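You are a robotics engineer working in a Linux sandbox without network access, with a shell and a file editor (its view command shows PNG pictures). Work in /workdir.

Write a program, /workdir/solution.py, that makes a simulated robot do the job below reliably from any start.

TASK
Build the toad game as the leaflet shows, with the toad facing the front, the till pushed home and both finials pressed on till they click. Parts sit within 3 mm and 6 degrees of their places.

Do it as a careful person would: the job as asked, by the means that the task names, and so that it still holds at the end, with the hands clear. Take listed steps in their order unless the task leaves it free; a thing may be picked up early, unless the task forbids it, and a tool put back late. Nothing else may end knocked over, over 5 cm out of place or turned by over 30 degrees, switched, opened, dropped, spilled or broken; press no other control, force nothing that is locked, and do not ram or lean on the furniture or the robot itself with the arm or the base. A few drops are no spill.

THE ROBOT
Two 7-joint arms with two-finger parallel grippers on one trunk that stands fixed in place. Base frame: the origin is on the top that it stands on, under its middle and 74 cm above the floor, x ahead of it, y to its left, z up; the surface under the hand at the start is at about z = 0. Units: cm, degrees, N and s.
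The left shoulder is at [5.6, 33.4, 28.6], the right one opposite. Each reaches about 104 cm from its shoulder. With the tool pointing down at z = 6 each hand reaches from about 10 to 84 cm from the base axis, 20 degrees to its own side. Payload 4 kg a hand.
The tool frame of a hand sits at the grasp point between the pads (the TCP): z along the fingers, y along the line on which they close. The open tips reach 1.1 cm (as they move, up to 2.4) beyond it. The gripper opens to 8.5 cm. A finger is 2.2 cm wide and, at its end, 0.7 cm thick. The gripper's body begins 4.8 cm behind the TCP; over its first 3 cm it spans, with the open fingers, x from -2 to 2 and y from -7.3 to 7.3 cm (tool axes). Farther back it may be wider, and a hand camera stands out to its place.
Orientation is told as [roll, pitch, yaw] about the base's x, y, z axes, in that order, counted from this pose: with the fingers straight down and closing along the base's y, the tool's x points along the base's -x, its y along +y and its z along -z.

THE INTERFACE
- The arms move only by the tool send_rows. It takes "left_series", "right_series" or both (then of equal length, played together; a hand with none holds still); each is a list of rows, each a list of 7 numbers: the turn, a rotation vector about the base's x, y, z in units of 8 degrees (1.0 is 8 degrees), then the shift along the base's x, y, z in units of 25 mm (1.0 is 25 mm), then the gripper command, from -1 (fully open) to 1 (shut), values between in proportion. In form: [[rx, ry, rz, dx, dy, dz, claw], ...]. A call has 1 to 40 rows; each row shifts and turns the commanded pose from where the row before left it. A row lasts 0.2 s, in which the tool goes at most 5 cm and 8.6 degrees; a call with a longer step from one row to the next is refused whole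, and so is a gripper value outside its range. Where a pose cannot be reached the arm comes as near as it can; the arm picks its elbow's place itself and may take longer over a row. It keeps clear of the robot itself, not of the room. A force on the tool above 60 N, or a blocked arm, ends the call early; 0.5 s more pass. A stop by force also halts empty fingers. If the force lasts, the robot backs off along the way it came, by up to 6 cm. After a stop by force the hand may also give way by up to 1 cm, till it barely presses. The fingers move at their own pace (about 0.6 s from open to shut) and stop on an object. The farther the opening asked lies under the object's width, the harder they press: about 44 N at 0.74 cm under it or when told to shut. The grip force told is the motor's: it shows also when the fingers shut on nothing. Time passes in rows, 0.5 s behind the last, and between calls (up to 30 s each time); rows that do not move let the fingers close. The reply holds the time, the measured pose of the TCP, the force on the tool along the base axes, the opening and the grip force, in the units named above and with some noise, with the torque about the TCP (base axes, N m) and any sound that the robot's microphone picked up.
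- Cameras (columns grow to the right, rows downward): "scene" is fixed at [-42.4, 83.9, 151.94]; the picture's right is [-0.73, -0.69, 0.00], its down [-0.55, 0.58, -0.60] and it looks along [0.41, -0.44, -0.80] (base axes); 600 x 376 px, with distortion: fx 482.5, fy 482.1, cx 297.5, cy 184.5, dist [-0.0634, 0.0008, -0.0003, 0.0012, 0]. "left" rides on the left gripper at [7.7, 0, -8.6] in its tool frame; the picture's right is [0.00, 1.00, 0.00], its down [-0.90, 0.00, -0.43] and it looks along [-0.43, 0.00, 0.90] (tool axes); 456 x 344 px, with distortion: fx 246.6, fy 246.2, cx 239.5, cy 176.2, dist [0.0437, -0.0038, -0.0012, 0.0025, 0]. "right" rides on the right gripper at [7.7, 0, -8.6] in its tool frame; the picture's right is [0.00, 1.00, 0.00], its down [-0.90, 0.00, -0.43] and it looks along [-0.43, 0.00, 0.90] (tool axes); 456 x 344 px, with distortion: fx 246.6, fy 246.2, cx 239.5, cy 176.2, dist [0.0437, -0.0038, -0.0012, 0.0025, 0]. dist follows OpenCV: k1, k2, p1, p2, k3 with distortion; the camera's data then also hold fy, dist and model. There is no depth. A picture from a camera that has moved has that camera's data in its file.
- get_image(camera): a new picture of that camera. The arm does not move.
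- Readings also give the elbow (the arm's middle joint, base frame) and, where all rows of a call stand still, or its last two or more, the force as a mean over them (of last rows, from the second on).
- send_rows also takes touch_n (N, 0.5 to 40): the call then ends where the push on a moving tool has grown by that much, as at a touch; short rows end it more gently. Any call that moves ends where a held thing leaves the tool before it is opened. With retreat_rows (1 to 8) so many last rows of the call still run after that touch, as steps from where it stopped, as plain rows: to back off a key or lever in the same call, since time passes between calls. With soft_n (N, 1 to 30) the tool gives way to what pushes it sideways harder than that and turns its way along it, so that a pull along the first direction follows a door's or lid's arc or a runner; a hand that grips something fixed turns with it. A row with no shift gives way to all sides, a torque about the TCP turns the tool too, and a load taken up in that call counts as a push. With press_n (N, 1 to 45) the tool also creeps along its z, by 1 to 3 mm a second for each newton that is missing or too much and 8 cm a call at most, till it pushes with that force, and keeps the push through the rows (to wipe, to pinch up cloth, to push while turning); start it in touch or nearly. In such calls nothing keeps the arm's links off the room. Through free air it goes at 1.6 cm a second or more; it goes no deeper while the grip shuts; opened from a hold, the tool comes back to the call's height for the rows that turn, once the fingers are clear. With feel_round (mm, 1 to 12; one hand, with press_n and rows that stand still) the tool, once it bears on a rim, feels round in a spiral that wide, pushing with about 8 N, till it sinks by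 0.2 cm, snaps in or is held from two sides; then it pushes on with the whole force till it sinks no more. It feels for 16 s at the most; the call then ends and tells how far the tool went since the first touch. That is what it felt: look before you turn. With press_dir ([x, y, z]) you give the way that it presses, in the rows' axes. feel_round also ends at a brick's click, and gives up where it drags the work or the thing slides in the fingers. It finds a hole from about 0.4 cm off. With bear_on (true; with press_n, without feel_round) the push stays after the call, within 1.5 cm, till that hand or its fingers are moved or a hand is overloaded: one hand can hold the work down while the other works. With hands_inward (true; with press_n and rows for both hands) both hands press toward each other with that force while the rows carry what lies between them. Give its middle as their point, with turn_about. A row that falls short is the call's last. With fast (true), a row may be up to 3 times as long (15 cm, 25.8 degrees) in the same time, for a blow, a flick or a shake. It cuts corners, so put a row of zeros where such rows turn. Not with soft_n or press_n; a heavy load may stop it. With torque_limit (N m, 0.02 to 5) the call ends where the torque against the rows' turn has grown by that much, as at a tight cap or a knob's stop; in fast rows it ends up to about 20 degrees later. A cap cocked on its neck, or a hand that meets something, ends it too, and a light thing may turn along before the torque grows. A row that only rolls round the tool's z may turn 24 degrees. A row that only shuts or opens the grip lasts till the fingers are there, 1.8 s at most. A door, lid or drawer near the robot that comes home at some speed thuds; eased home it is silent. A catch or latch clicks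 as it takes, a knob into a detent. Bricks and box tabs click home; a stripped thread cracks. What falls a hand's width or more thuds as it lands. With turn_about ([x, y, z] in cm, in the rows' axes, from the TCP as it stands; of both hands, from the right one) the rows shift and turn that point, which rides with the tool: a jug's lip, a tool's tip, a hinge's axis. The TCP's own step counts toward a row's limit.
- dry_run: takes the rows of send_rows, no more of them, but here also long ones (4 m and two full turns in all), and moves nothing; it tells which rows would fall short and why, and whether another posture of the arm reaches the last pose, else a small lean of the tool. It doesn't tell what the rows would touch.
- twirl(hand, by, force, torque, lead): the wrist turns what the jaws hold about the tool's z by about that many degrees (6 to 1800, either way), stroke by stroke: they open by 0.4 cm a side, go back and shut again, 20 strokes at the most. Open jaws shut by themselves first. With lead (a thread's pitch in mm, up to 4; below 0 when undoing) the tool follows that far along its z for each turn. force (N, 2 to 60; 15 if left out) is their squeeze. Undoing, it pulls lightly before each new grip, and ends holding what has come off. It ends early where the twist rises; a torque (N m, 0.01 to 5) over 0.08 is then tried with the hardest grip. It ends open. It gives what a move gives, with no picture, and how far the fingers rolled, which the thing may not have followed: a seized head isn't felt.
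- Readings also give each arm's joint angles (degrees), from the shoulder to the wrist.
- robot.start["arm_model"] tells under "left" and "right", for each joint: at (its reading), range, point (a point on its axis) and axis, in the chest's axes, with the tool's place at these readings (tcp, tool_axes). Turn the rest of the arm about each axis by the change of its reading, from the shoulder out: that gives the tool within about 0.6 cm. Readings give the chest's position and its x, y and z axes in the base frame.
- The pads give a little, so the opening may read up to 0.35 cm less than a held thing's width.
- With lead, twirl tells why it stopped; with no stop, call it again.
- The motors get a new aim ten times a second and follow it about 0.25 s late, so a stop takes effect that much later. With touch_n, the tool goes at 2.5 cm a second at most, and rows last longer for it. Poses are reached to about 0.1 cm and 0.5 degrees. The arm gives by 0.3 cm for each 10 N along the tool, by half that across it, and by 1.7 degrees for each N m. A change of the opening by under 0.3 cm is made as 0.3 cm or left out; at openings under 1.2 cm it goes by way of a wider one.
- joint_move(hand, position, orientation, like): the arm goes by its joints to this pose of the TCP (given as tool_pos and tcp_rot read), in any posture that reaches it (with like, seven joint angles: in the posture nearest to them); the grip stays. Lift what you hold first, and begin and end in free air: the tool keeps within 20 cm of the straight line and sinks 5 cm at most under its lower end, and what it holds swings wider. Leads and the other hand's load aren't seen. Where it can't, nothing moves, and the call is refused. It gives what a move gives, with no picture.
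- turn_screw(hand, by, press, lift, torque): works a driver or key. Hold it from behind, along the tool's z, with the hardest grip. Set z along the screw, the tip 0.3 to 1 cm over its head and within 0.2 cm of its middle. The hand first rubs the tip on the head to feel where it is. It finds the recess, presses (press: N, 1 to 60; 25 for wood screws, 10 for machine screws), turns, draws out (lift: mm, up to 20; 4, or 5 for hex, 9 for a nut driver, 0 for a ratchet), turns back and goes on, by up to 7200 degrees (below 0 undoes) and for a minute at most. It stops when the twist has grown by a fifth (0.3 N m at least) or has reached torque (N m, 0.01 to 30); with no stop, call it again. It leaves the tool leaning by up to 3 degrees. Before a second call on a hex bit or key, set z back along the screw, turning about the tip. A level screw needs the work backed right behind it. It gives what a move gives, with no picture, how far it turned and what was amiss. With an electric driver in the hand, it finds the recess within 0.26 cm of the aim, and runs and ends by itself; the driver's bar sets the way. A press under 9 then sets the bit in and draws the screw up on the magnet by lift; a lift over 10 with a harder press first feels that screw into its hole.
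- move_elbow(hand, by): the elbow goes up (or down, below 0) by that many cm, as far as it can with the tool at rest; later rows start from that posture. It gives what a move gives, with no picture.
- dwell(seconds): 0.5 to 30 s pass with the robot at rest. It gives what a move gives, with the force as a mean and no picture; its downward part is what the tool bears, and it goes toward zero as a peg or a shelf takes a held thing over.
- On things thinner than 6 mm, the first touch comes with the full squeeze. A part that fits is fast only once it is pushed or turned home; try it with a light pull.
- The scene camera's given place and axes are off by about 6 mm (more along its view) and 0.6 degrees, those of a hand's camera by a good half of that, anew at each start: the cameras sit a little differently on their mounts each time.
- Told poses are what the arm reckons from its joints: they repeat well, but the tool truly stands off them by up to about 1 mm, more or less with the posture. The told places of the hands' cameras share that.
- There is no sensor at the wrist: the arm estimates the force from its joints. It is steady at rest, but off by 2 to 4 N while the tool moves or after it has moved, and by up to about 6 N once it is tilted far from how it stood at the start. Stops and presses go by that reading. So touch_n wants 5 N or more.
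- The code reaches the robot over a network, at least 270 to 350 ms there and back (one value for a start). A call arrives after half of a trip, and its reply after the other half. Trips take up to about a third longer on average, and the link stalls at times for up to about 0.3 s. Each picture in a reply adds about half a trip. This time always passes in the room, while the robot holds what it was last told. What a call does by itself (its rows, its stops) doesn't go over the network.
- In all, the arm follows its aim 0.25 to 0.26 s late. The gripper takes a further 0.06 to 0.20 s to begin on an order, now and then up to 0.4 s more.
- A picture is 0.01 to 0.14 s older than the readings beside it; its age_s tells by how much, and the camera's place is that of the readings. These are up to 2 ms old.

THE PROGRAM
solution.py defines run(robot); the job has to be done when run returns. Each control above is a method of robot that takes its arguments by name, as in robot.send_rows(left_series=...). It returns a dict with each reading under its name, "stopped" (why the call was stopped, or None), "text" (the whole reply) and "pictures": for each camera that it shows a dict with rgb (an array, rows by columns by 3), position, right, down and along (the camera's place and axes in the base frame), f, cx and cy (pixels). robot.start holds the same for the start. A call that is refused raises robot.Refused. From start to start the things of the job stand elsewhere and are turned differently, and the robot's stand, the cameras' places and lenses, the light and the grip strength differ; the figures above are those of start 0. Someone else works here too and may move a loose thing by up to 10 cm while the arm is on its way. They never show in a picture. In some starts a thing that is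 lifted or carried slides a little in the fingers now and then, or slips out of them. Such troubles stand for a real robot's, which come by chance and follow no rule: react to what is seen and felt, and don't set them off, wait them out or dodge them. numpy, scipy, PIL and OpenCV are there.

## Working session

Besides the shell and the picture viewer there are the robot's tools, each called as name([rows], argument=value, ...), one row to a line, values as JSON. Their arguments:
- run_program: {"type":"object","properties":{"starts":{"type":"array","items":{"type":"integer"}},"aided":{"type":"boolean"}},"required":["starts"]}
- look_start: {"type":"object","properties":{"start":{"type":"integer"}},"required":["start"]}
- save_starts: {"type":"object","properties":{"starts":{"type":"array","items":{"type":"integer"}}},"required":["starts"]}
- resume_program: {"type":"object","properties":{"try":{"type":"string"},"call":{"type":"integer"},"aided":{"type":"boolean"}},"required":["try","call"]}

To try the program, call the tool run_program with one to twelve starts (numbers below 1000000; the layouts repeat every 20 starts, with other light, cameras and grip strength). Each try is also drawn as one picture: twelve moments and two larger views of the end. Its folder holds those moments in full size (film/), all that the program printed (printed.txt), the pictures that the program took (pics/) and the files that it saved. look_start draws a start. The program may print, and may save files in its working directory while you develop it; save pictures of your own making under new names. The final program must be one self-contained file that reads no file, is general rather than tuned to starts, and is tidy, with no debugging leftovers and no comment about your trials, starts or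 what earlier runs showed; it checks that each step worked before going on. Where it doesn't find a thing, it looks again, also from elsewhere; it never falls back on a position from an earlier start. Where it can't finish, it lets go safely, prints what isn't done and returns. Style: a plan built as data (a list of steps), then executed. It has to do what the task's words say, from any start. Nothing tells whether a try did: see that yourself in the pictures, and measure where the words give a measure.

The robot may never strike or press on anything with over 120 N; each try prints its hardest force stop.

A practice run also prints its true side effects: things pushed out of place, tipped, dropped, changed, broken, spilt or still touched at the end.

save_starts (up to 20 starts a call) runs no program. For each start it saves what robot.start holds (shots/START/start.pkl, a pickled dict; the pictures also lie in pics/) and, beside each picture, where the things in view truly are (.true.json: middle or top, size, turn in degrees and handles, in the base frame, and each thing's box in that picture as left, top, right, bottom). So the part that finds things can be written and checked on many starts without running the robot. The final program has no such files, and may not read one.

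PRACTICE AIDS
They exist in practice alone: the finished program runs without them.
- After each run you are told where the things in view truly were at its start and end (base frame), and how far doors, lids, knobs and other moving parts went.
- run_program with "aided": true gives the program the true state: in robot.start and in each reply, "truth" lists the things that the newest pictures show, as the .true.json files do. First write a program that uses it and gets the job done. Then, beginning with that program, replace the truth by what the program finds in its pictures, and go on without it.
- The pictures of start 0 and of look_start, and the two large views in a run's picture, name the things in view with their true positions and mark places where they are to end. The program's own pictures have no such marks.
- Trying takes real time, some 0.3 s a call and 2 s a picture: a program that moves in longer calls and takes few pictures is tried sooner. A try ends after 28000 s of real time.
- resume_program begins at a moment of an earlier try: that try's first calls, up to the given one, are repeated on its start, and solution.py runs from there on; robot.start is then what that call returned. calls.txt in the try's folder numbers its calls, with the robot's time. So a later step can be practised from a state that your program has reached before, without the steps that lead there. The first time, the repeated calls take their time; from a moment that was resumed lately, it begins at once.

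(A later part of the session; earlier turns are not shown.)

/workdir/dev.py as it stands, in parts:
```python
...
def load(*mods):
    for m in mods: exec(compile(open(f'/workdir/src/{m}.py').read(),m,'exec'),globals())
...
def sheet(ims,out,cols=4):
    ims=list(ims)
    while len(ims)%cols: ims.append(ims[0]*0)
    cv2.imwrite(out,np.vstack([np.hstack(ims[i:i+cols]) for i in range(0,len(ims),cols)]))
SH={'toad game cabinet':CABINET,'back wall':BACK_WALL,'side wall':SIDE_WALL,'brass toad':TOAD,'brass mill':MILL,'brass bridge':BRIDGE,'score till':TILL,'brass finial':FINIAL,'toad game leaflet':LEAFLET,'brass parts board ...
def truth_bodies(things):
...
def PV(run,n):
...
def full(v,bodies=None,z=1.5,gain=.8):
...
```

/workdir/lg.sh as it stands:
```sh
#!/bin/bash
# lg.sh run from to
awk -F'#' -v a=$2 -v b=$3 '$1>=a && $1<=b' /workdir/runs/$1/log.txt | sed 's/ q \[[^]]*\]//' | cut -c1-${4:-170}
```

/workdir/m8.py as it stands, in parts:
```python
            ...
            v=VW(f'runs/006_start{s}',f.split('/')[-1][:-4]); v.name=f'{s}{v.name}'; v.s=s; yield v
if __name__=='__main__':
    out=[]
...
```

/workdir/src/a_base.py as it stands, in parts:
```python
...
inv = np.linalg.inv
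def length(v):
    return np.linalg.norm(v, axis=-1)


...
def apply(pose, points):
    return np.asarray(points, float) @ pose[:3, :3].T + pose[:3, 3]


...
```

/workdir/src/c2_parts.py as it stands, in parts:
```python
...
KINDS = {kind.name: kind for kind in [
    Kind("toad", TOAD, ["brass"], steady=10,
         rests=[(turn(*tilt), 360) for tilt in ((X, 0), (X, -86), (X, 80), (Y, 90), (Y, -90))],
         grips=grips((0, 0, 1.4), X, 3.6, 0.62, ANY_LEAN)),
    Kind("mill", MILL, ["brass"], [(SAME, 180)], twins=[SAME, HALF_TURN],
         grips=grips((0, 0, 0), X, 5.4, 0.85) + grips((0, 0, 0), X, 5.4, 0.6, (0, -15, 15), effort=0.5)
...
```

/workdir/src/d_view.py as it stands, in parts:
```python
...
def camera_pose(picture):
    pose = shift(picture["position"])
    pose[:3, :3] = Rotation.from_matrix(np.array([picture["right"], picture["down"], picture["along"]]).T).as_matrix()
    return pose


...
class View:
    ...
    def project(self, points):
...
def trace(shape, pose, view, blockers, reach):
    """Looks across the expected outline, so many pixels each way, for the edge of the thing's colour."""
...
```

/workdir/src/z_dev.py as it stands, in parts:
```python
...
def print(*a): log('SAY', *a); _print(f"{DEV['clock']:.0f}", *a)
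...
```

```bash
cd /workdir && grep -h "find_parts" runs/014_start23/log.txt runs/014_start27/log.txt runs/014_start32/log.txt runs/014_start29/log.txt | cut -c1-330; echo; ./lg.sh 014_start23 300 320; echo; ./lg.sh 014_start30 520 665 | grep -v "transit\|close_in\|set_fingers" | head -70
```

```text
60#22    find_parts till[26.0 -15.6 2.3]/0 toad[36.2 -10.9 3.5]/0 mill[42.7 -10.9 1.9]/0 bridge[35.3 -25.4 2.7]/0 bridge[36.9 -18.1 2.7]/0 finial[42.0 -18.0 1.9]/101 finial[43.2 -23.9 2.4]/0 (4.3s)
79#28    find_parts till[26.1 -15.5 2.3]/0 toad[36.3 -10.9 3.5]/0 mill[42.6 -10.9 1.9]/0 bridge[35.3 -25.4 2.7]/0 bridge[36.8 -18.1 2.7]/0 finial[42.0 -17.9 1.8]/98 finial[43.1 -24.0 2.4]/0 
93#34    find_parts till[26.1 -15.5 2.3]/0 toad[36.3 -10.9 3.5]/0 mill[42.6 -10.9 1.9]/0 bridge[35.3 -25.4 2.7]/0 bridge[36.8 -18.1 2.7]/0 finial[42.0 -17.9 1.8]/98 finial[43.1 -24.0 2.4]/0 
115#42    find_parts till[26.1 -15.5 2.3]/0 toad[36.3 -10.9 3.5]/0 mill[42.6 -10.9 1.9]/0 bridge[35.3 -25.4 2.7]/0 bridge[36.8 -18.1 2.7]/0 finial[42.0 -17.9 1.8]/98 finial[43.1 -24.0 2.4]/0 back wall[32.9 38.2 0.4]/90 side wall[32.0 44.0 0.4]/90 side wall[36.9 33.6 0.4]/90 (1.1s)
52#17    find_parts back wall[34.0 34.2 5.0]/0 side wall[33.7 28.9 4.6]/0 side wall[33.9 23.2 4.6]/0 (1.4s)
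81#27    find_parts back wall[33.9 34.3 5.0]/0 side wall[33.9 28.8 4.6]/0 side wall[34.0 23.3 4.6]/0 till[27.9 -22.1 2.3]/0 toad[36.1 -16.0 3.5]/0 mill[42.7 -16.1 1.9]/0 bridge[29.4 -30.2 2.7]/0 bridge[36.4 -22.7 2.7]/0 finial[43.9 -21.4 1.9]/101 finial[43.1 -29.1 2.4]/0 (3.7s)
49#18    find_parts back wall[29.1 29.5 5.0]/0 side wall[29.1 24.0 4.6]/0 side wall[28.9 18.5 4.6]/0 (1.9s)
79#28    find_parts back wall[29.1 29.5 5.0]/0 side wall[29.1 23.9 4.6]/0 side wall[29.1 18.4 4.6]/0 till[23.4 -26.3 2.3]/0 toad[31.9 -21.3 3.5]/0 mill[38.3 -22.0 1.9]/0 bridge[31.3 -33.8 2.7]/0 finial[37.4 -26.9 1.9]/101 finial[38.9 -32.0 1.9]/101 bridge[31.8 -28.6 2.7]/0 (2.9s)
389#203    find_parts side wall[29.1 23.9 4.6]/0 till[23.3 -26.5 2.3]/0 finial[37.5 -27.0 1.6]/103 finial[38.9 -32.1 1.8]/97 side wall[43.1 4.3 3.8]/0 
600#302    find_parts till[23.3 -26.5 2.3]/0 finial[38.9 -32.1 1.8]/97 finial[39.1 -8.0 1.1]/101 
656#323    find_parts till[23.3 -26.5 2.3]/0 finial[38.9 -32.1 1.8]/97 finial[38.5 -9.3 1.6]/0 
52#17    find_parts back wall[28.9 34.2 5.0]/0 side wall[28.8 28.9 4.6]/0 side wall[28.8 23.3 4.6]/0 (1.1s)
81#27    find_parts back wall[28.9 34.3 5.0]/0 side wall[28.9 28.8 4.6]/0 side wall[28.9 23.3 4.6]/0 till[23.1 -22.1 2.3]/0 toad[31.1 -16.0 3.5]/0 mill[37.6 -16.0 1.9]/0 bridge[31.7 -28.5 2.7]/0 bridge[33.5 -23.3 2.7]/0 finial[37.8 -30.8 1.9]/101 finial[37.6 -26.5 1.9]/101 (4.7s)
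573#274    find_parts till[23.2 -22.1 2.3]/0 finial[37.6 -26.6 1.6]/101 finial[35.8 -41.2 1.6]/0 
697#336    find_parts till[23.2 -22.1 2.3]/0 finial[35.7 -39.2 1.1]/101 
714#342    find_parts till[23.2 -22.1 2.3]/0 finial[35.7 -39.2 1.1]/101 
732#348    find_parts till[23.2 -22.1 2.3]/0 finial[35.8 -39.2 1.1]/101 
780#368    find_parts till[23.2 -22.1 2.3]/0 finial[35.6 -41.1 1.6]/0 
906#433    find_parts till[51.1 7.9 1.5]/0 
1042#498    find_parts  
1053#502    find_parts till[50.7 0.8 1.5]/0 
1075#509    find_parts  
1086#513    find_parts till[50.7 0.8 1.5]/0 
1108#520    find_parts  
1119#524    find_parts till[50.7 0.8 1.5]/0 
1140#531    find_parts  
1152#535    find_parts till[50.8 0.8 1.5]/0 
1173#542    find_parts  
1185#546    find_parts till[50.8 0.8 1.5]/0 

301#149 r feel<set_in 6 [41.81 3.57 11.68] e [0.00 0.07 -0.74] 0.2 F [-1 -1 2] g 1.4 TOUCH
303#150 r feel<set_in 2 [41.83 3.63 11.67] e [-0.02 0.01 -0.73] 0.2 F [0 1 0] g 1.4 TOUCH
303#150    short_by 0.63 0.63 0.63 
304#151 r set_in<deliver 1 [41.80 3.60 11.97] e [0.03 0.03 0.05] 0.1 F [-1 -0 -1] g 1.4 
304#152 LOOK 29 r sight<set_in true-est [0.05 -0.12 0.00] tilt 0/0.2 yaw 165.0/-15.4
304#152    measure cabinet track_cabinet<sight [0.04 -0.03 0.10] sup 0.86
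305#153 r close_in<set_in 1 [41.74 3.03 12.05] e [-0.03 0.02 -0.03] 0.2 F [-2 -0 -0] g 1.4 
307#154 r feel<set_in 4 [41.75 3.07 11.61] e [-0.04 -0.02 -0.94] 0.2 F [-1 1 0] g 1.4 TOUCH
309#155 r feel<set_in 3 [41.65 2.99 11.10] e [0.06 0.06 -0.43] 0.3 F [0 0 2] g 1.4 TOUCH
310#156 r feel<set_in 2 [41.73 3.08 11.07] e [-0.02 -0.03 -0.40] 0.3 F [-1 1 3] g 1.4 TOUCH
312#157 r feel<set_in 2 [41.70 3.04 11.07] e [0.01 0.01 -0.40] 0.1 F [-1 1 9] g 1.4 
312#157    short_by -0.00 -0.00 0.00 
312#157    short_by -0.00 -0.00 0.00 
313#158 r set_fingers<release 1 [41.63 2.99 11.05] e [0.07 0.05 0.02] 0.1 F [-2 2 1] g 3.04 
315#159 r deliver<advance 4 [41.66 3.02 13.71] e [0.01 -0.00 0.35] 0.1 F [0 1 2] g 3.04 
316#160 r deliver<advance 1 [41.65 3.02 14.00] e [0.02 -0.00 0.06] 0.1 F [0 0 2] g 3.04 
317#161 r deliver<advance 3 [41.67 3.01 24.00] e [-0.01 0.01 0.00] 0.1 F [1 1 1] g 3.04 
319#162 r set_fingers<deliver 1 [41.68 2.99 23.95] e [-0.02 0.02 0.05] 0.3 F [-1 1 2] g 8.52 
319#163 LOOK 30 r deliver<advance 
319#163    measure cabinet track_cabinet<inspect [-0.03 0.01 -0.10] sup 1.02
319#163    advance ======== right bridge True (1.3s)
319#163 SAY back wall: the part can't be reached
319#163 SAY back wall: the part can't be reached
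319#163 SAY back wall: the part can't be reached
319#163 SAY back wall: the part can't be reached
319#163 SAY back wall: the part can't be reached
319#163 SAY back wall: the part can't be reached
319#163 SAY back wall: the part can't be reached
319#163 SAY back wall: the part can't be reached
319#163 SAY back wall: the part can't be reached
319#163 SAY back wall: the part can't be reached
319#163 SAY back wall: the part can't be reached
319#163 SAY back wall: the part can't be reached

523#247 l thread<<genexpr> 40 [21.01 -1.52 14.15] e [0.05 -0.03 0.14] 0.3 F [-1 3 3] g 0.8 
524#248 l feel<thread 2 [20.96 -1.51 13.55] e [-0.02 -0.03 -0.06] 0.3 F [2 1 2] g 0.8 
524#249 LOOK 53 l sight<thread true-est [-0.09 -0.14 -0.25] tilt 1/0.3 yaw -96.0/-95.8
524#249    measure cabinet track_cabinet<sight [0.02 0.01 0.00] sup 0.49
524#249    held side wall moved [-0.02 0.03 -0.19] [-0.1 -0.7 -0.1] sup 0.82 true-est [-0.04 -0.13 -0.09] tilt 1/0.6 yaw -96.0/-95.6 (0.7s)
524#249    short_by 1.63 1.57 1.71 
528#250 l feel<slide_down 5 [21.00 -1.53 11.86] e [-0.01 -0.01 -0.73] 0.2 F [0 0 3] g 0.8 TOUCH
529#251 l feel<slide_down 2 [21.00 -1.53 11.85] e [-0.01 -0.01 -0.72] 0.2 F [0 1 2] g 0.8 TOUCH
529#252 LOOK 54 l sight<slide_down true-est [-0.09 -0.11 -0.07] tilt 0/0.2 yaw -96.0/-95.9
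529#252    measure cabinet track_cabinet<sight [0.01 0.03 -0.05] sup 0.44
529#252    held side wall moved [-0.14 0.01 0.14] [0.0 -2.8 0.1] sup 0.76 true-est [0.05 -0.11 -0.21] tilt 0/2.9 yaw -96.0/-96.0 (0.8s)
529#252    short_by -0.26 -0.60 0.18 
534#254 l deliver<advance 4 [21.03 -1.65 14.88] e [0.00 0.04 -0.03] 0.1 F [0 -1 1] g 2.36 
535#255 l deliver<advance 3 [21.02 -1.61 24.01] e [0.01 -0.02 -0.01] 0.2 F [2 -0 0] g 2.36 
537#257 LOOK 55 l deliver<advance 
537#257    measure cabinet track_cabinet<inspect [-0.02 -0.06 0.00] sup 0.39
537#257    advance ======== right side wall True (6.4s)
550#260 LOOK 56 r pick_up<fetch 
550#260    measure finial refine<confirm [-0.24 -0.07 2.11] sup 0.59
560#266 r feel<pick_up 7 [43.76 -34.77 3.39] e [0.06 -0.00 0.03] 0.4 F [-0 2 0] g 4.08 
563#268 r pick_up<fetch 4 [43.79 -34.78 5.83] e [-0.01 0.00 0.08] 0.3 F [0 0 -0] g 2.28 
564#269 r pick_up<fetch 4 [43.77 -34.80 10.87] e [0.01 0.02 0.00] 0.3 F [-0 2 -1] g 2.28 
570#272 LOOK 57 r sight<set_in true-est [0.35 -0.04 -0.04] tilt 0/0.1 yaw -63.0/144.3
570#272    measure cabinet track_cabinet<sight [0.28 0.09 -0.14] sup 0.38
571#273 r set_in<deliver 1 [40.20 -10.30 19.96] e [-0.03 0.06 0.06] 0.4 F [0 2 0] g 2.28 
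574#274 r feel<set_in 6 [40.15 -10.24 18.37] e [0.02 0.00 -0.65] 0.5 F [-1 2 1] g 2.36 TOUCH
575#275 r feel<set_in 2 [40.16 -10.25 18.37] e [0.01 0.01 -0.65] 0.2 F [-0 2 1] g 2.36 TOUCH
575#275    short_by 0.75 0.75 0.75 
576#276 r set_in<deliver 1 [40.14 -10.25 18.68] e [0.02 0.00 0.04] 0.1 F [-0 2 -1] g 2.36 
576#277 LOOK 58 r sight<set_in true-est [0.33 -0.07 -0.07] tilt 1/0.1 yaw -62.0/144.0
576#277    measure cabinet track_cabinet<sight [-0.02 -0.01 0.15] sup 0.37
579#279 r feel<set_in 4 [40.27 -9.61 18.33] e [-0.04 -0.02 -1.16] 0.2 F [-0 2 0] g 2.32 TOUCH
581#280 r feel<set_in 3 [40.29 -9.59 18.30] e [-0.06 -0.04 -1.13] 0.2 F [0 2 1] g 2.32 TOUCH
581#280    short_by 0.73 0.73 0.73 
586#281 r press<set_in 3 press_n=10 feel_round=2 [39.97 -9.86 17.47] e [0.32 0.27 0.83] 1.0 F [0 2 1] g 2.32  the right tool went since the first touch: [-0.3, -0.27, -0.
587#282 r press<set_in 1 [39.82 -9.84 17.66] e [0.14 -0.02 0.41] 0.2 F [-2 3 -10] g 2.32 
589#283 r feel<set_in 5 [39.97 -9.85 17.46] e [-0.15 0.01 -1.60] 0.2 F [-1 2 0] g 2.32 TOUCH
590#284 r feel<set_in 5 [39.97 -9.85 17.46] e [-0.15 0.01 -1.60] 0.2 F [-0 2 1] g 2.32 TOUCH
590#284    short_by -0.11 -0.12 -0.10 
594#286 r deliver<advance 4 [39.94 -9.85 20.52] e [0.03 0.00 -0.06] 0.1 F [0 2 0] g 3.95 
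595#287 r deliver<advance 2 [39.95 -9.88 24.01] e [0.01 0.03 -0.01] 0.1 F [-1 2 1] g 3.95 
596#289 LOOK 59 r deliver<advance 
596#289    measure cabinet track_cabinet<inspect [0.03 -0.07 0.16] sup 0.38
596#289    gone toad True [0.12 1.00] 
596#289    gone bridge False [0.22 1.00] 
596#289    advance ======== left finial True (2.7s)
596#289 FALLEN toad [31.0 -3.2 9.1]
599#291 LOOK 60 r view<views_round 
603#293 LOOK 61 r view<views_round 
612#295 LOOK 62 r view<views_round 
616#297 LOOK 63 r view<views_round 
616#297 LANDED [('brass toad', [30.9, -3.0, 9.1], 0, 173.0)]
618#299 LOOK 64 r view<explore 
624#301 LOOK 65 r view<explore 
624#301    find_parts till[28.3 -29.8 2.3]/0 finial[43.5 -30.2 2.4]/0 
630#303 LOOK 66 r view<explore 
635#305 LOOK 67 r view<explore 
635#305    find_parts till[28.3 -29.8 2.3]/0 finial[43.5 -30.2 2.4]/0 
641#307 LOOK 68 r view<explore 
647#309 LOOK 69 r view<explore 
647#309    find_parts till[28.3 -29.8 2.3]/0 finial[43.5 -30.2 2.4]/0 
653#311 LOOK 70 r view<explore 
659#313 LOOK 71 r view<explore 
659#313    find_parts till[28.3 -29.8 2.3]/0 finial[43.5 -30.2 2.4]/0 toad[31.0 -2.3 9.7]/0 
659#313    measure toad refine<explore [0.10 -0.20 -0.02] sup 0.20
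664#316 LOOK 72 r pick_up<fetch 
664#316    gone toad True [-0.00 1.00] 
664#316    measure toad refine<confirm [0.08 0.17 4.33] sup 0.16
664#316 SAY toad: a part has been moved
664#316 FALLEN toad [31.2 -2.3 9.7]
```

```bash
cd /workdir && ./lg.sh 014_start38 318 360 200; echo;  ./lg.sh 014_start22 440 560 200| grep -v "close_in\|set_fingers" | head -90
```

```text
318#175 l set_fingers<pick_up 1 [35.68 33.62 5.70] e [-0.02 -0.01 -0.05] 0.3 F [2 -0 2] g 0.8 
320#176 l pick_up<fetch 4 [35.71 33.66 8.17] e [-0.04 -0.04 0.01] 0.3 F [2 -0 -2] g 0.8 
321#177 l pick_up<fetch 4 [35.70 33.61 13.21] e [-0.01 0.03 -0.04] 0.3 F [2 -0 -2] g 0.8 
321#178 LOOK 35 l pick_up<fetch true-est [0.13 0.11 0.02] tilt 0/0.3 yaw 0.0/-0.0
321#178    held side wall moved [-0.07 0.00 0.26] [-0.1 -0.7 -0.1] sup 0.61 true-est [0.25 0.08 -0.25] tilt 0/1.1 yaw 0.0/-0.0 (0.6s)
325#179 l transit<slide_down 9 [36.78 24.46 23.96] e [0.01 0.01 0.04] 0.3 F [2 0 -2] g 0.8 
325#180 LOOK 36 l sight<slide_down true-est [0.20 0.13 -0.23] tilt 1/0.2 yaw -6.0/-5.8
325#180    measure cabinet track_cabinet<sight [0.03 -0.06 0.00] sup 0.62
325#180    held side wall moved [0.06 0.00 0.08] [0.1 1.7 -0.0] sup 0.44 true-est [0.21 0.12 -0.28] tilt 1/1.7 yaw -6.0/-5.7 (0.6s)
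328#181 l feel<thread 6 [36.79 24.43 21.35] e [0.01 -0.02 -0.04] 0.1 F [1 -0 -0] g 0.8 
328#182 LOOK 37 l sight<thread true-est [0.16 0.10 -0.37] tilt 1/0.1 yaw -6.0/-5.7
328#182    measure cabinet track_cabinet<sight [-0.01 -0.03 -0.00] sup 0.66
328#182    held side wall moved [-0.01 0.00 0.17] [0.1 -0.4 -0.0] sup 0.42 true-est [0.25 0.04 -0.54] tilt 1/0.5 yaw -6.0/-5.7 (0.7s)
331#183 l thread<<genexpr> 1 [36.77 24.33 20.82] e [0.02 0.05 -0.03] 0.4 F [2 0 -0] g 0.8 
340#184 l thread<<genexpr> 40 [36.81 24.48 19.49] e [-0.01 0.02 0.10] 0.1 F [1 -2 -0] g 0.8 
341#185 l feel<thread 2 [36.75 24.41 18.72] e [0.04 -0.03 0.07] 0.2 F [3 1 -0] g 0.8 
341#186 LOOK 38 l sight<thread true-est [0.21 0.17 -0.57] tilt 0/0.1 yaw -6.0/-5.5
341#186    measure cabinet track_cabinet<sight [0.04 0.01 -0.04] sup 0.59
341#186    held side wall moved [0.02 -0.00 -0.10] [0.0 0.5 0.0] sup 0.38 true-est [0.21 0.14 -0.40] tilt 0/0.5 yaw -6.0/-5.6 (0.4s)
341#186    short_by 6.44 6.37 6.49 
344#187 l feel<thread 5 [37.04 24.36 16.33] e [0.03 0.00 0.04] 0.4 F [-2 1 -0] g 0.8 
344#188 LOOK 39 l sight<thread true-est [0.10 0.13 -0.35] tilt 1/0.3 yaw -6.0/-5.5
344#188    measure cabinet track_cabinet<sight [0.01 -0.01 -0.03] sup 0.56
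344#188    held side wall moved [0.09 0.00 0.21] [0.0 0.8 -0.0] sup 0.33 true-est [0.07 0.08 -0.57] tilt 1/0.8 yaw -6.0/-5.5 (0.6s)
346#189 l thread<<genexpr> 1 [37.02 24.33 15.84] e [0.01 0.03 0.02] 0.3 F [1 0 0] g 0.8 
355#190 l thread<<genexpr> 40 [37.00 24.45 14.67] e [0.04 0.03 -0.01] 0.2 F [-2 -3 0] g 0.8 
356#191 l feel<thread 3 [36.99 24.45 14.37] e [0.04 -0.09 -0.51] 0.2 F [1 -1 0] g 0.8 TOUCH
358#192 l feel<thread 2 [36.99 24.44 14.37] e [0.04 -0.08 -0.51] 0.2 F [1 -1 0] g 0.8 TOUCH
358#193 LOOK 40 l sight<thread true-est [0.08 0.10 -0.59] tilt 2/0.1 yaw -6.0/-5.6
358#193    measure cabinet track_cabinet<sight [-0.02 0.00 -0.07] sup 0.54
358#193    held side wall moved [0.00 0.00 0.00] [0.0 0.0 -0.0] sup 0.24 true-est [0.08 0.10 -0.59] tilt 2/0.1 yaw -6.0/-5.6 (0.6s)
358#193 SAY left side wall: the side wall has shifted in the fingers

448#235 l thread<<genexpr> 40 [14.95 12.68 19.09] e [0.05 -0.00 0.08] 0.5 F [0 0 1] g 0.82 
449#236 l feel<thread 2 [14.95 12.67 18.34] e [-0.07 -0.00 0.03] 0.5 F [1 1 1] g 0.82 
449#237 LOOK 50 l sight<thread true-est [0.02 -0.09 -0.14] tilt 0/0.4 yaw -85.0/-85.3
449#237    measure cabinet track_cabinet<sight [-0.01 -0.00 0.02] sup 0.63
449#237    held side wall moved [-0.01 0.00 -0.11] [0.0 -0.5 0.0] sup 0.46 true-est [0.04 -0.11 -0.02] tilt 0/0.2 yaw -85.0/-85.3 (0.6s)
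449#237    short_by 6.46 6.45 6.47 
452#238 l feel<thread 5 [14.83 12.55 15.91] e [0.06 -0.14 0.07] 0.5 F [1 5 2] g 0.82 
452#239 LOOK 51 l sight<thread true-est [0.01 -0.11 -0.08] tilt 1/0.4 yaw -85.0/-85.2
452#239    measure cabinet track_cabinet<sight [0.00 0.01 0.03] sup 0.56
452#239    held side wall moved [-0.14 0.00 -0.24] [0.0 -2.2 -0.1] sup 0.47 true-est [0.13 -0.13 0.20] tilt 1/1.9 yaw -85.0/-85.2 (0.6s)
454#240 l thread<<genexpr> 1 [14.86 12.56 15.15] e [0.05 -0.25 -0.03] 0.3 F [1 6 -1] g 0.82 
456#241 l thread<<genexpr> 1 [14.88 12.38 15.09] e [0.03 -0.07 0.03] 0.5 F [1 6 2] g 0.82 
464#242 l thread<<genexpr> 40 [14.91 12.23 13.91] e [0.12 0.08 0.01] 0.4 F [-3 3 5] g 0.82 
466#243 l feel<thread 2 [14.88 12.25 13.14] e [0.03 0.06 -0.02] 0.4 F [-1 4 4] g 0.82 
466#244 LOOK 52 l sight<thread true-est [0.11 -0.07 0.22] tilt 2/0.1 yaw -85.0/-85.2
466#244    measure cabinet track_cabinet<sight [-0.08 -0.18 1.26] sup 0.54
466#244    held side wall moved [-0.05 -0.02 -0.03] [-0.0 -0.7 -0.1] sup 0.33 true-est [0.14 -0.07 0.26] tilt 2/0.7 yaw -85.0/-85.1 (0.5s)
466#244    short_by 1.44 1.36 1.54 
468#245 l feel<slide_down 5 [14.96 12.13 11.79] e [-0.09 -0.27 -0.87] 0.8 F [-1 0 1] g 0.82 TOUCH
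470#246 l feel<slide_down 2 [14.96 12.12 11.78] e [-0.09 -0.26 -0.86] 0.8 F [-0 -0 0] g 0.82 TOUCH
470#247 LOOK 53 l sight<slide_down true-est [0.24 -0.08 0.10] tilt 0/0.8 yaw -85.0/-84.5
470#247    measure cabinet track_cabinet<sight [0.02 -0.01 -0.01] sup 0.38
470#247    held side wall moved [0.00 0.00 0.00] [0.0 -0.0 -0.0] sup 0.13 true-est [0.24 -0.08 0.10] tilt 0/0.8 yaw -85.0/-84.5 (0.6s)
470#247 SAY right side wall: the side wall has shifted in the fingers
475#248 l transit<set_down 14 [45.60 14.63 24.01] e [-0.04 -0.03 -0.01] 0.3 F [1 1 0] g 0.82 
476#249 l transit<set_down 3 [45.54 14.60 15.17] e [0.02 -0.00 -0.03] 0.3 F [1 0 0] g 0.82 
482#250 l feel<set_down 23 [45.51 14.60 4.76] e [0.05 -0.00 -0.74] 0.3 F [1 1 1] g 0.82 TOUCH
483#251 l feel<set_down 2 [45.61 14.55 4.78] e [-0.05 0.05 -0.76] 0.2 F [1 2 2] g 0.82 TOUCH
484#252 l feel<set_down 2 [45.57 14.52 4.75] e [-0.01 0.08 -0.73] 0.3 F [0 1 1] g 0.82 TOUCH
488#254 l set_down<set_aside 5 [45.52 14.58 11.77] e [0.01 -0.01 -0.02] 0.5 F [1 -0 0] g 2.38 
488#254    advance ======== right side wall False (5.5s)
492#255 l transit<view 19 [47.08 15.97 25.09] e [-0.06 -0.05 -0.09] 0.4 F [2 0 -0] g 8.5 
492#256 LOOK 54 l view<explore 
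496#257 l transit<view 13 [47.04 15.94 25.09] e [-0.02 -0.02 -0.09] 0.5 F [-0 1 1] g 8.5 
496#258 LOOK 55 l view<explore 
496#258    find_parts till[22.6 -12.2 2.3]/0 finial[37.3 -12.6 1.7]/99 finial[37.4 -19.6 2.4]/0 side wall[46.8 15.9 3.8]/0 
496#258    measure side wall refine<explore [-0.08 -0.10 -0.05] sup 0.80
499#259 l transit<pick_up 7 [45.48 14.49 12.84] e [-0.01 -0.00 0.01] 0.3 F [-0 0 -0] g 8.5 
499#260 LOOK 56 l pick_up<fetch 
499#260    measure side wall refine<confirm [-0.03 0.01 0.05] sup 0.82
506#263 l feel<pick_up 12 [45.43 14.47 4.87] e [0.01 0.03 -0.02] 0.4 F [1 1 2] g 2.46 
509#265 l pick_up<fetch 4 [45.47 14.46 7.33] e [-0.02 0.01 0.03] 0.4 F [-0 2 0] g 0.82 
511#266 l pick_up<fetch 4 [45.43 14.48 12.34] e [0.03 -0.01 0.00] 0.3 F [0 1 -1] g 0.82 
511#267 LOOK 57 l pick_up<fetch true-est [-0.24 -0.04 -0.03] tilt 0/0.3 yaw -135.0/-135.0
511#267    held side wall moved [-0.15 -0.02 0.27] [-0.0 0.2 0.1] sup 0.94 true-est [-0.11 -0.00 -0.28] tilt 0/0.6 yaw -135.0/-135.1 (0.7s)
516#268 l transit<slide_down 15 [14.77 12.23 23.94] e [0.12 -0.08 0.06] 0.6 F [2 0 1] g 0.82 
516#269 LOOK 58 l sight<slide_down true-est [0.10 -0.19 1.00] tilt 5/0.5 yaw -84.0/-84.6
516#269    measure cabinet track_cabinet<sight [-0.02 -0.07 0.11] sup 0.63
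516#269    held side wall moved [-0.05 -0.02 0.43] [0.1 8.7 -0.0] sup 0.48 true-est [0.02 -0.12 0.58] tilt 5/9.3 yaw -84.0/-84.0 (0.7s)
519#270 l feel<thread 6 [14.93 11.73 21.30] e [-0.04 0.03 0.03] 0.6 F [2 -0 1] g 0.82 
519#271 LOOK 59 l sight<thread true-est [0.06 -0.07 0.54] tilt 4/0.6 yaw -84.0/-84.3
519#271    measure cabinet track_cabinet<sight [-0.02 0.00 -0.05] sup 0.65
519#271    held side wall moved [-0.05 0.01 0.18] [0.0 1.4 -0.0] sup 0.49 true-est [0.10 -0.10 0.38] tilt 4/2.0 yaw -84.0/-84.2 (0.6s)
521#272 l thread<<genexpr> 1 [14.86 11.67 20.77] e [0.03 -0.01 -0.02] 0.4 F [2 0 1] g 0.82 
530#273 l thread<<genexpr> 40 [15.01 11.70 19.49] e [-0.00 -0.03 0.06] 0.6 F [-1 -0 -0] g 0.82 
531#274 l feel<thread 2 [14.99 11.64 18.72] e [-0.10 0.02 0.03] 0.5 F [-1 -0 1] g 0.82 
531#275 LOOK 60 l sight<thread true-est [0.09 -0.13 0.44] tilt 5/0.5 yaw -84.0/-84.2
531#275    measure cabinet track_cabinet<sight [0.01 0.00 0.03] sup 0.70
531#275    held side wall moved [0.22 0.01 0.57] [0.0 4.9 -0.0] sup 0.46 true-est [-0.13 -0.17 -0.14] tilt 5/5.4 yaw -84.0/-84.1 (0.7s)
531#275    short_by 5.85 5.07 6.47 
534#276 l feel<thread 4 [14.97 11.52 16.85] e [-0.03 -0.17 -0.01] 0.6 F [-0 4 2] g 0.82 
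534#277 LOOK 61 l sight<thread true-est [-0.12 -0.07 -0.20] tilt 10/0.6 yaw -84.0/-84.4
534#277    measure cabinet track_cabinet<sight [0.01 0.01 -0.05] sup 0.71
534#277    held side wall moved [0.21 -0.00 -0.01] [0.0 1.3 -0.0] sup 0.40 true-est [-0.36 -0.08 -0.15] tilt 10/1.8 yaw -84.0/-84.3 (0.5s)
536#278 l thread<<genexpr> 1 [14.91 11.64 16.13] e [0.02 -0.11 0.01] 0.8 F [-0 3 0] g 0.82 
545#279 l thread<<genexpr> 40 [14.93 11.75 14.90] e [0.12 -0.21 0.04] 0.6 F [-2 6 3] g 0.82 
546#280 l feel<thread 2 [14.92 11.71 14.44] e [0.01 -0.18 -0.30] 0.7 F [1 -1 4] g 0.82 TOUCH
548#281 l feel<thread 1 [14.93 11.72 14.43] e [-0.00 -0.19 -0.29] 0.7 F [1 -0 2] g 0.82 TOUCH
548#282 LOOK 62 l sight<thread true-est [-0.32 -0.11 -0.10] tilt 10/0.7 yaw -84.0/-84.3
548#282    measure cabinet track_cabinet<sight [0.00 0.01 0.20] sup 0.65
548#282    held side wall moved [0.67 -0.00 1.05] [-0.0 1.6 -0.0] sup 0.36 true-est [-0.99 -0.10 -1.14] tilt 10/1.0 yaw -84.0/-84.2 (0.6s)
548#282    short_by 0.53 0.39 0.64 
550#283 l feel<slide_down 3 [14.93 11.77 14.34] e [-0.02 -0.00 -1.26] 0.8 F [0 0 -0] g 0.82 TOUCH
552#284 l feel<slide_down 3 [14.96 11.80 14.19] e [-0.05 -0.03 -1.11] 0.1 F [0 0 0] g 0.82 TOUCH
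553#285 l feel<slide_down 3 [14.92 11.82 14.15] e [-0.01 -0.05 -1.07] 0.3 F [0 -0 2] g 0.82 TOUCH
553#286 LOOK 63 l sight<slide_down true-est [-1.06 -0.13 -1.15] tilt 11/0.2 yaw -84.0/-84.2
553#286    measure cabinet track_cabinet<sight [-0.01 -0.02 -0.03] sup 0.66
553#286    held side wall moved [0.21 0.00 0.28] [-0.0 2.4 -0.0] sup 0.43 true-est [-1.29 -0.16 -1.38] tilt 11/2.2 yaw -84.0/-84.1 (0.7s)
553#286    short_by -0.02 -0.34 0.23 
557#288 l deliver<advance 4 [14.92 11.73 17.17] e [0.00 0.02 -0.01] 0.6 F [1 1 1] g 2.38 
558#289 l deliver<advance 2 [14.85 11.74 24.02] e [0.07 0.00 -0.02] 0.8 F [0 0 0] g 2.38 
560#291 LOOK 64 l deliver<advance 
560#291    measure cabinet track_cabinet<inspect [-0.01 -0.07 0.03] sup 0.72
560#291    advance ======== right side wall True (6.0s)
```

```bash
cd /workdir && cat > t30.py <<'E'
from dev import *
L=eval(sys.argv[1]); ov=len(sys.argv)<3
ims=[]
for r,n in L:
    v=PV(r if isinstance(r,str) else f'014_start{r}',n); v.name=f'{r}:{n}'; ims.append(full(v,None if ov else [],z=1.4))
sheet(ims,'tmp/a.png',2)
E
python t30.py "[(22,51),(22,58),(22,63),(38,36),(38,40),(30,59)]" x
```

```text
(no output)
```

View /workdir/tmp/a.png

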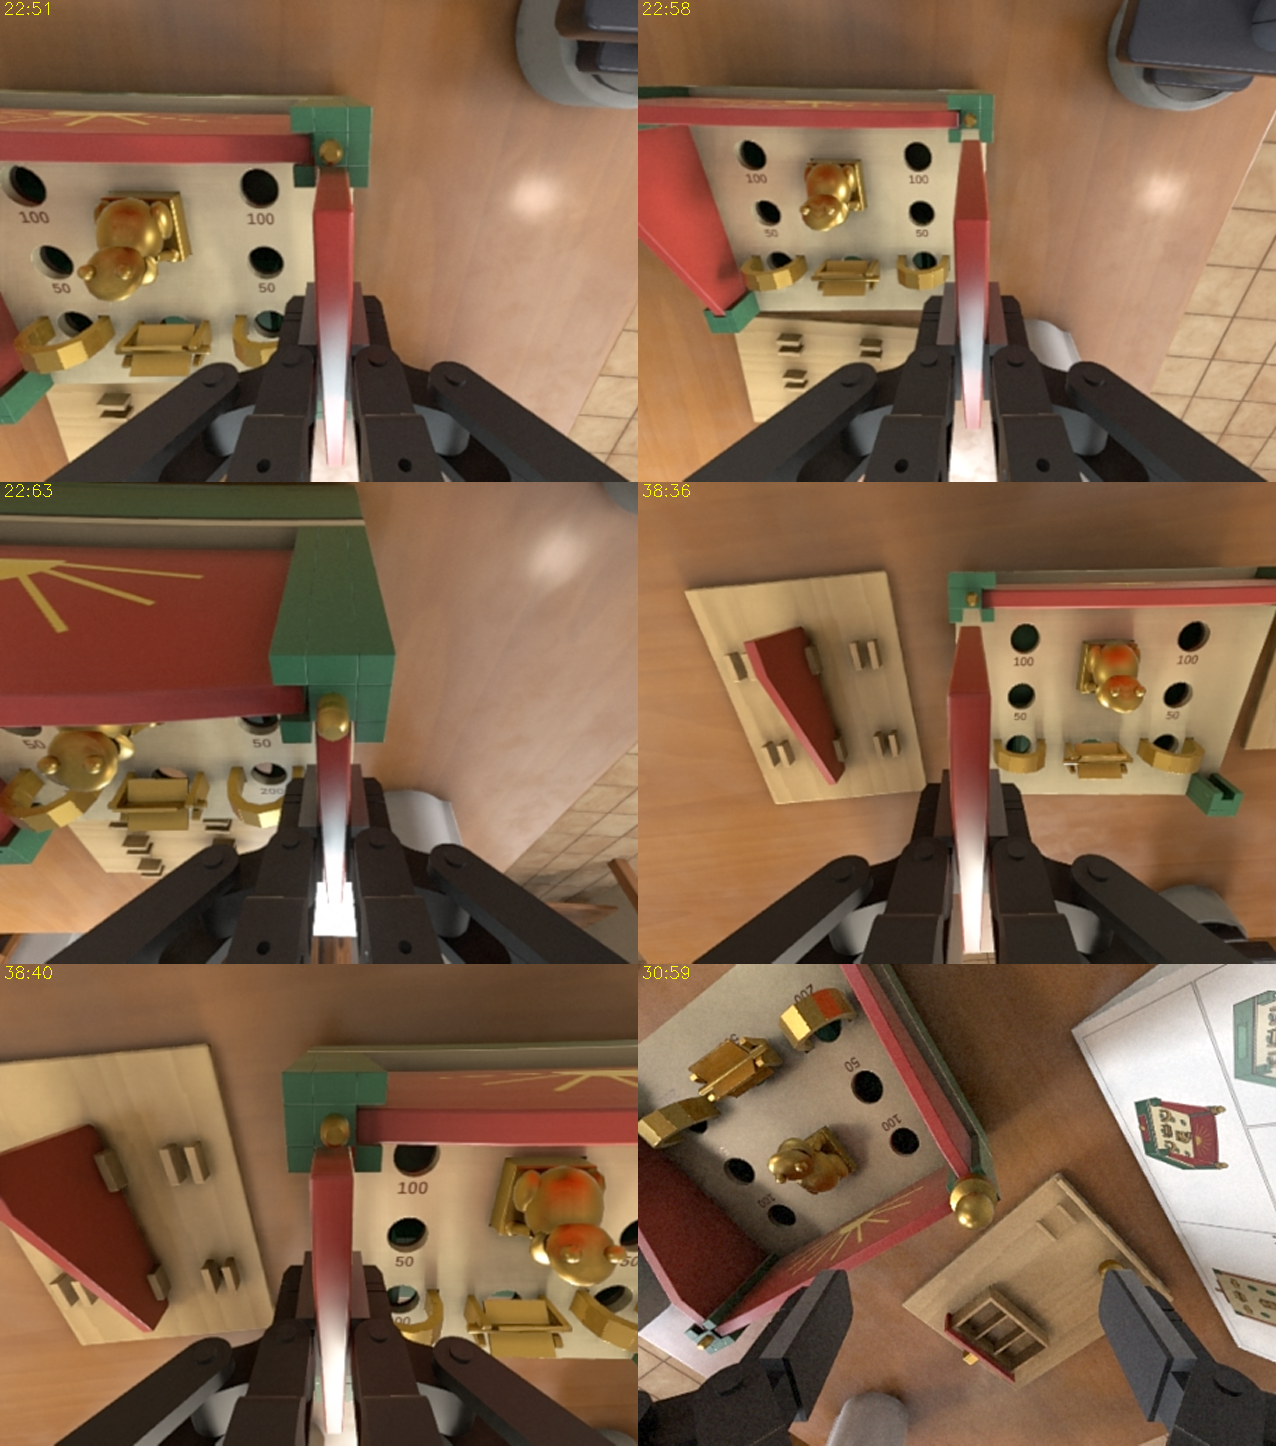

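```bash
cd /workdir && cat > t31.py <<'E'
from dev import *
def true_wall(v):
    d=v.d; name,tool,w=d['held']; sh=KINDS[name].shape; est=v.tool@inv(tool)
    t=min([t for t in d['truth'] if name in t['name']],key=lambda t:length(apply(est,sh.middle)-t['centre']))
    return sh,est,t
if __name__=='__main__':
  ims=[]
  for r,n in eval(sys.argv[1]):
    v=PV(f'014_start{r}',n); sh,est,t=true_wall(v); z=3
    im=cv2.resize(v.rgb[:, 205:275],None,fx=z,fy=z,interpolation=cv2.INTER_CUBIC)[...,::-1].copy()
    tr=trace(sh,est,v,[*v.hand],3)
    if len(sys.argv)>2:
      for p,q,w in zip(v.project(apply(est,tr.points)),tr.pixels,tr.weights):
        cv2.circle(im,tuple(np.int32(((p-(205,0)+.5)*z-.5)*8)),9,(255,40,0),-1,cv2.LINE_AA,3)
        if w>.2: cv2.circle(im,tuple(np.int32(((q-(205,0)+.5)*z-.5)*8)),9,(0,255,0),-1,cv2.LINE_AA,3)
    cv2.putText(im,f'{r}:{n}',(3,14),0,.55,(0,255,255),1); ims.append(im[120:])
  sheet(ims,'tmp/a.png',7)
E
grep -h "LOOK.*l \(pick_up\|sight\)" runs/014_start{21,34,32}/log.txt | grep "true-est" | awk '{print $3,$5}' | tr '\n' ' '; python t31.py "[(38,35),(38,36),(38,39),(22,57),(22,58),(21,37),(34,38)]" o
```

```text
28 pick_up<fetch 29 sight<slide_down 30 sight<thread 31 sight<thread 32 sight<slide_down 35 pick_up<fetch 36 sight<slide_down 37 sight<thread 38 sight<thread 39 sight<thread 40 sight<thread 41 sight<slide_down 44 pick_up<fetch 45 sight<slide_down 46 sight<thread 47 sight<thread 48 sight<thread 49 sight<thread 50 sight<slide_down 28 pick_up<fetch 29 sight<slide_down 30 sight<thread 31 sight<thread 32 sight<slide_down 35 pick_up<fetch 36 sight<slide_down 37 sight<thread 38 sight<thread 39 sight<thread 40 sight<thread 41 sight<slide_down 45 pick_up<fetch 46 sight<slide_down 47 sight<thread 48 sight<thread 49 sight<thread 50 sight<thread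 51 sight<slide_down 54 pick_up<fetch 55 sight<slide_down 56 sight<thread 57 sight<thread 58 sight<thread 59 sight<thread 60 sight<slide_down 61 sight<slide_down 28 pick_up<fetch 29 sight<slide_down 30 sight<thread 31 sight<thread 32 sight<slide_down 35 pick_up<fetch 36 sight<slide_down 37 sight<thread 38 sight<thread 39 sight<thread 40 sight<thread 41 sight<slide_down 45 pick_up<fetch 46 sight<slide_down 47 sight<thread 48 sight<thread 49 sight<thread 50 sight<thread 51 sight<thread 52 sight<thread 53 sight<slide_down 56 pick_up<fetch 57 sight<slide_down 58 sight<thread 59 sight<thread 60 sight<thread 61 sight<thread 62 sight<slide_down 
```

View /workdir/tmp/a.png

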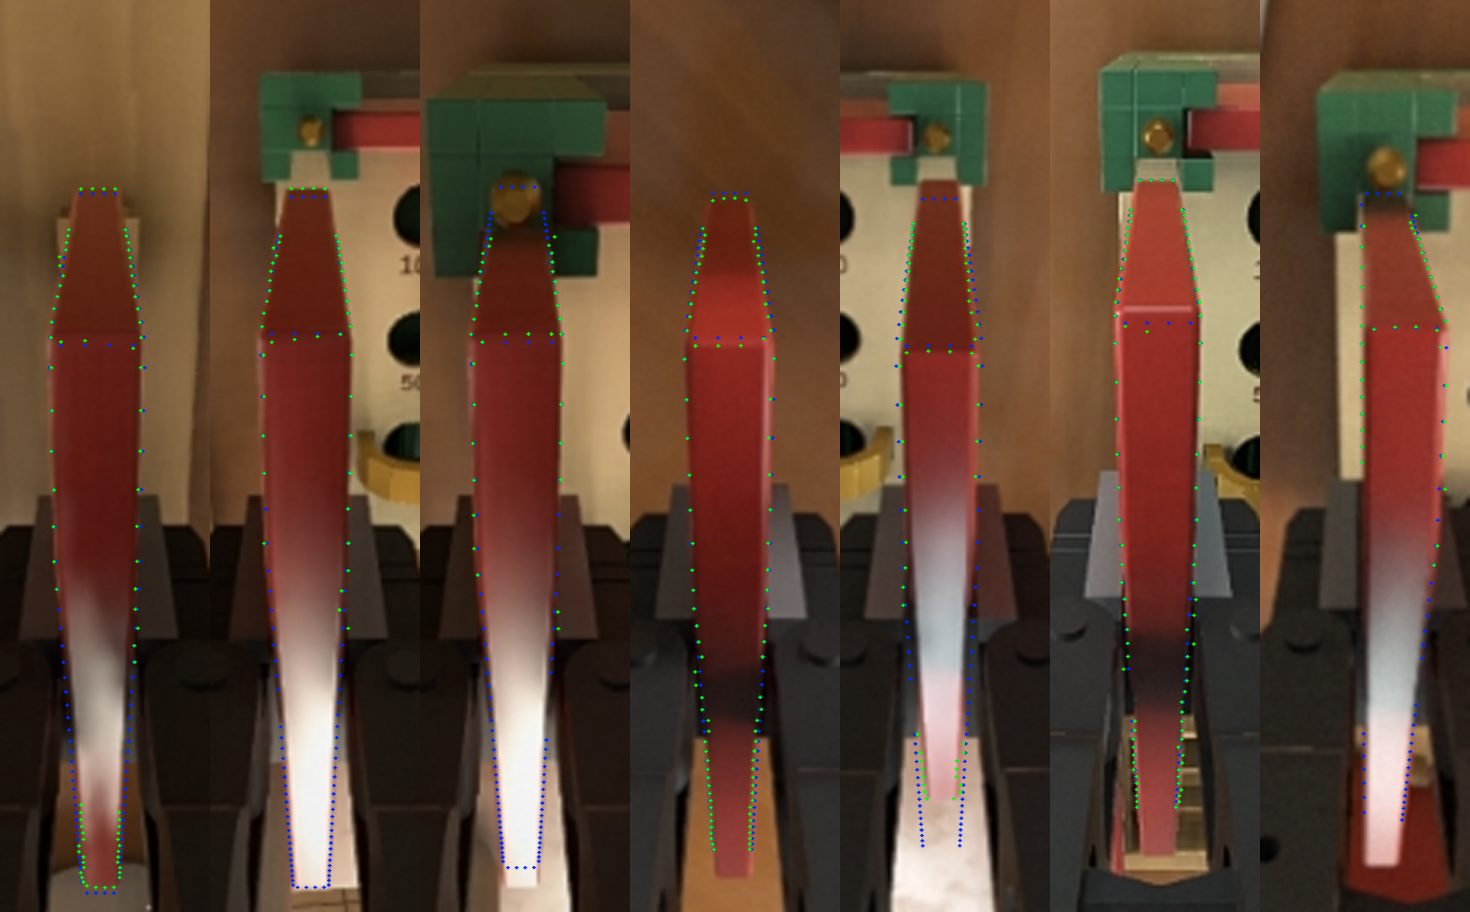

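```bash
cd /workdir && cat > t32.py <<'E'
from dev import *
for run in sorted(glob.glob('runs/014_*')+glob.glob('runs/012_*')):
    first=None; out=''
    for f in sorted(glob.glob(run+'/v*.pkl')):
        d=pickle.load(open(f,'rb'))
        if not d['held']:
            first=None; continue
        name,tool,w=d['held']; sh=KINDS[name].shape
        if first is None: first=tool; out+=f"\n  {name[:6]}{f[-7:-4]}:"
        T=camera_pose(d['picture'])@inv(d['mount']); est=T@inv(first)
        ts=[t for t in d['truth'] if name in t['name'].replace('toad game','')]
        if not ts: continue
        t=min(ts,key=lambda t:length(apply(est,sh.middle)-t['centre']))
        e=T[:3,:3].T@(t['centre']-apply(est,sh.middle))
        out+=f" {e[2]:.1f}/{t['tilt']}"
    keep=[l for l in out.split('\n') if any(abs(float(x.split('/')[0]))>.29 or 1<int(x.split('/')[1])<40 for x in l.split(':')[-1].split())]
    print(run[5:],out.count('\n'),'carries'); print('\n'.join(keep))
E
python t32.py
```

```text
012_start0 12 carries
  back w032: 0.0/0 0.3/4 0.4/0 0.3/1 0.2/0
  side w039: 1.9/1 1.9/0 1.8/0 1.9/0 1.9/0 1.9/0 1.9/1
  side w048: 0.0/0 0.0/2 0.1/0 -0.0/0 0.1/0 -0.0/0 -0.0/0
  till071: -0.4/9
  till075: -0.0/0 0.1/1 -0.0/3 0.1/0 0.1/0 0.1/0 0.0/0 0.0/0 0.0/0 0.1/0 0.3/4 0.4/5 0.4/4 0.4/5 0.4/4 0.4/5
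012_start1 7 carries
  bridge027: -0.0/2 -0.0/2 -0.0/1
012_start4 14 carries
  bridge022: -0.0/1 0.5/1 0.4/1
  side w061: -0.0/0 0.6/1 0.6/0 0.6/0 0.7/0 0.6/1 0.6/0 0.6/0 0.6/0 0.7/0 0.6/0 0.7/0 0.6/0
  finial081: 0.0/0 -0.0/1 -0.0/2
  till103: 0.0/0 0.0/2 0.0/0 -0.0/0 -0.0/0 0.1/0 0.0/0 -0.0/0 -0.0/0
014_start21 10 carries
  side w044: -0.0/0 -0.0/2 -0.0/0 -0.0/1 0.0/2 -0.0/1 -0.1/0
  finial053: 0.0/0 -0.0/5
  finial057: 0.0/0 -0.1/8
014_start22 11 carries
  bridge025: 0.4/0 0.4/0
  side w036: 0.7/2 1.5/2 1.5/1 1.5/1 1.5/0 1.4/2 1.4/0 1.4/1 1.4/0
  side w047: -0.0/0 -0.0/1 0.0/1 0.0/0 -0.0/1 0.0/2 -0.1/0
  side w057: -0.0/0 1.3/5 1.3/4 1.3/5 1.3/10 1.4/10 1.4/11
  finial077: -0.2/7 -0.1/15 -0.3/12
  till082: -0.0/0 0.1/2 0.2/1 0.2/1 0.1/1
014_start23 4 carries
  toad016: 0.5/2 0.5/1
014_start26 2 carries

014_start27 8 carries
  back w028: -0.1/0 -0.0/1 -0.0/2 0.0/2 -0.1/0
014_start29 12 carries
  finial074: -0.0/0 -0.1/14
  till082: -0.1/0 -0.1/1 -0.0/1 -0.1/0 -0.0/1 4.1/67 4.1/67 4.1/67 4.1/67 4.1/67 4.1/67
  till095: 4.0/75
014_start30 8 carries
  side w037: -0.1/0 -0.1/0 0.0/0 -0.0/0 0.0/1 0.0/2 -0.0/1 -0.1/0 -0.0/0
014_start32 9 carries
  side w056: -0.0/0 0.0/2 -0.0/1 -0.1/1 0.0/1 -0.0/1 -0.2/0
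014_start34 12 carries
  side w054: 0.0/0 0.0/0 -0.0/2 0.0/1 0.0/1 0.1/1 -0.0/1 -0.0/1
014_start36 11 carries
  bridge024: 0.5/2 0.5/2
  back w028: -0.1/0 0.4/4 0.4/0 0.4/0 0.3/0
  side w035: 0.0/0 0.0/0 0.0/0 0.7/4 0.8/1 0.8/0 0.7/0
  finial053: -0.2/0 -0.3/0
  till065: -0.0/0 0.0/0 0.0/0 0.0/1 -0.0/2
014_start38 16 carries
  side w035: 0.0/0 0.1/1 -0.0/1 0.0/0 0.0/1 0.1/2
  side w062: -0.0/0 0.0/0 0.0/1 0.0/1 -0.0/1 -0.0/3
  side w080: -0.0/0 0.0/0 0.1/1 0.1/1 0.0/1 0.0/2 0.0/1 0.0/1
  side w119: -0.0/0 0.0/1 0.1/1 0.0/0 0.1/0 0.1/2 0.1/6 -0.0/5 0.1/6 0.1/8 0.1/9 0.2/10
014_start39 2 carries
```

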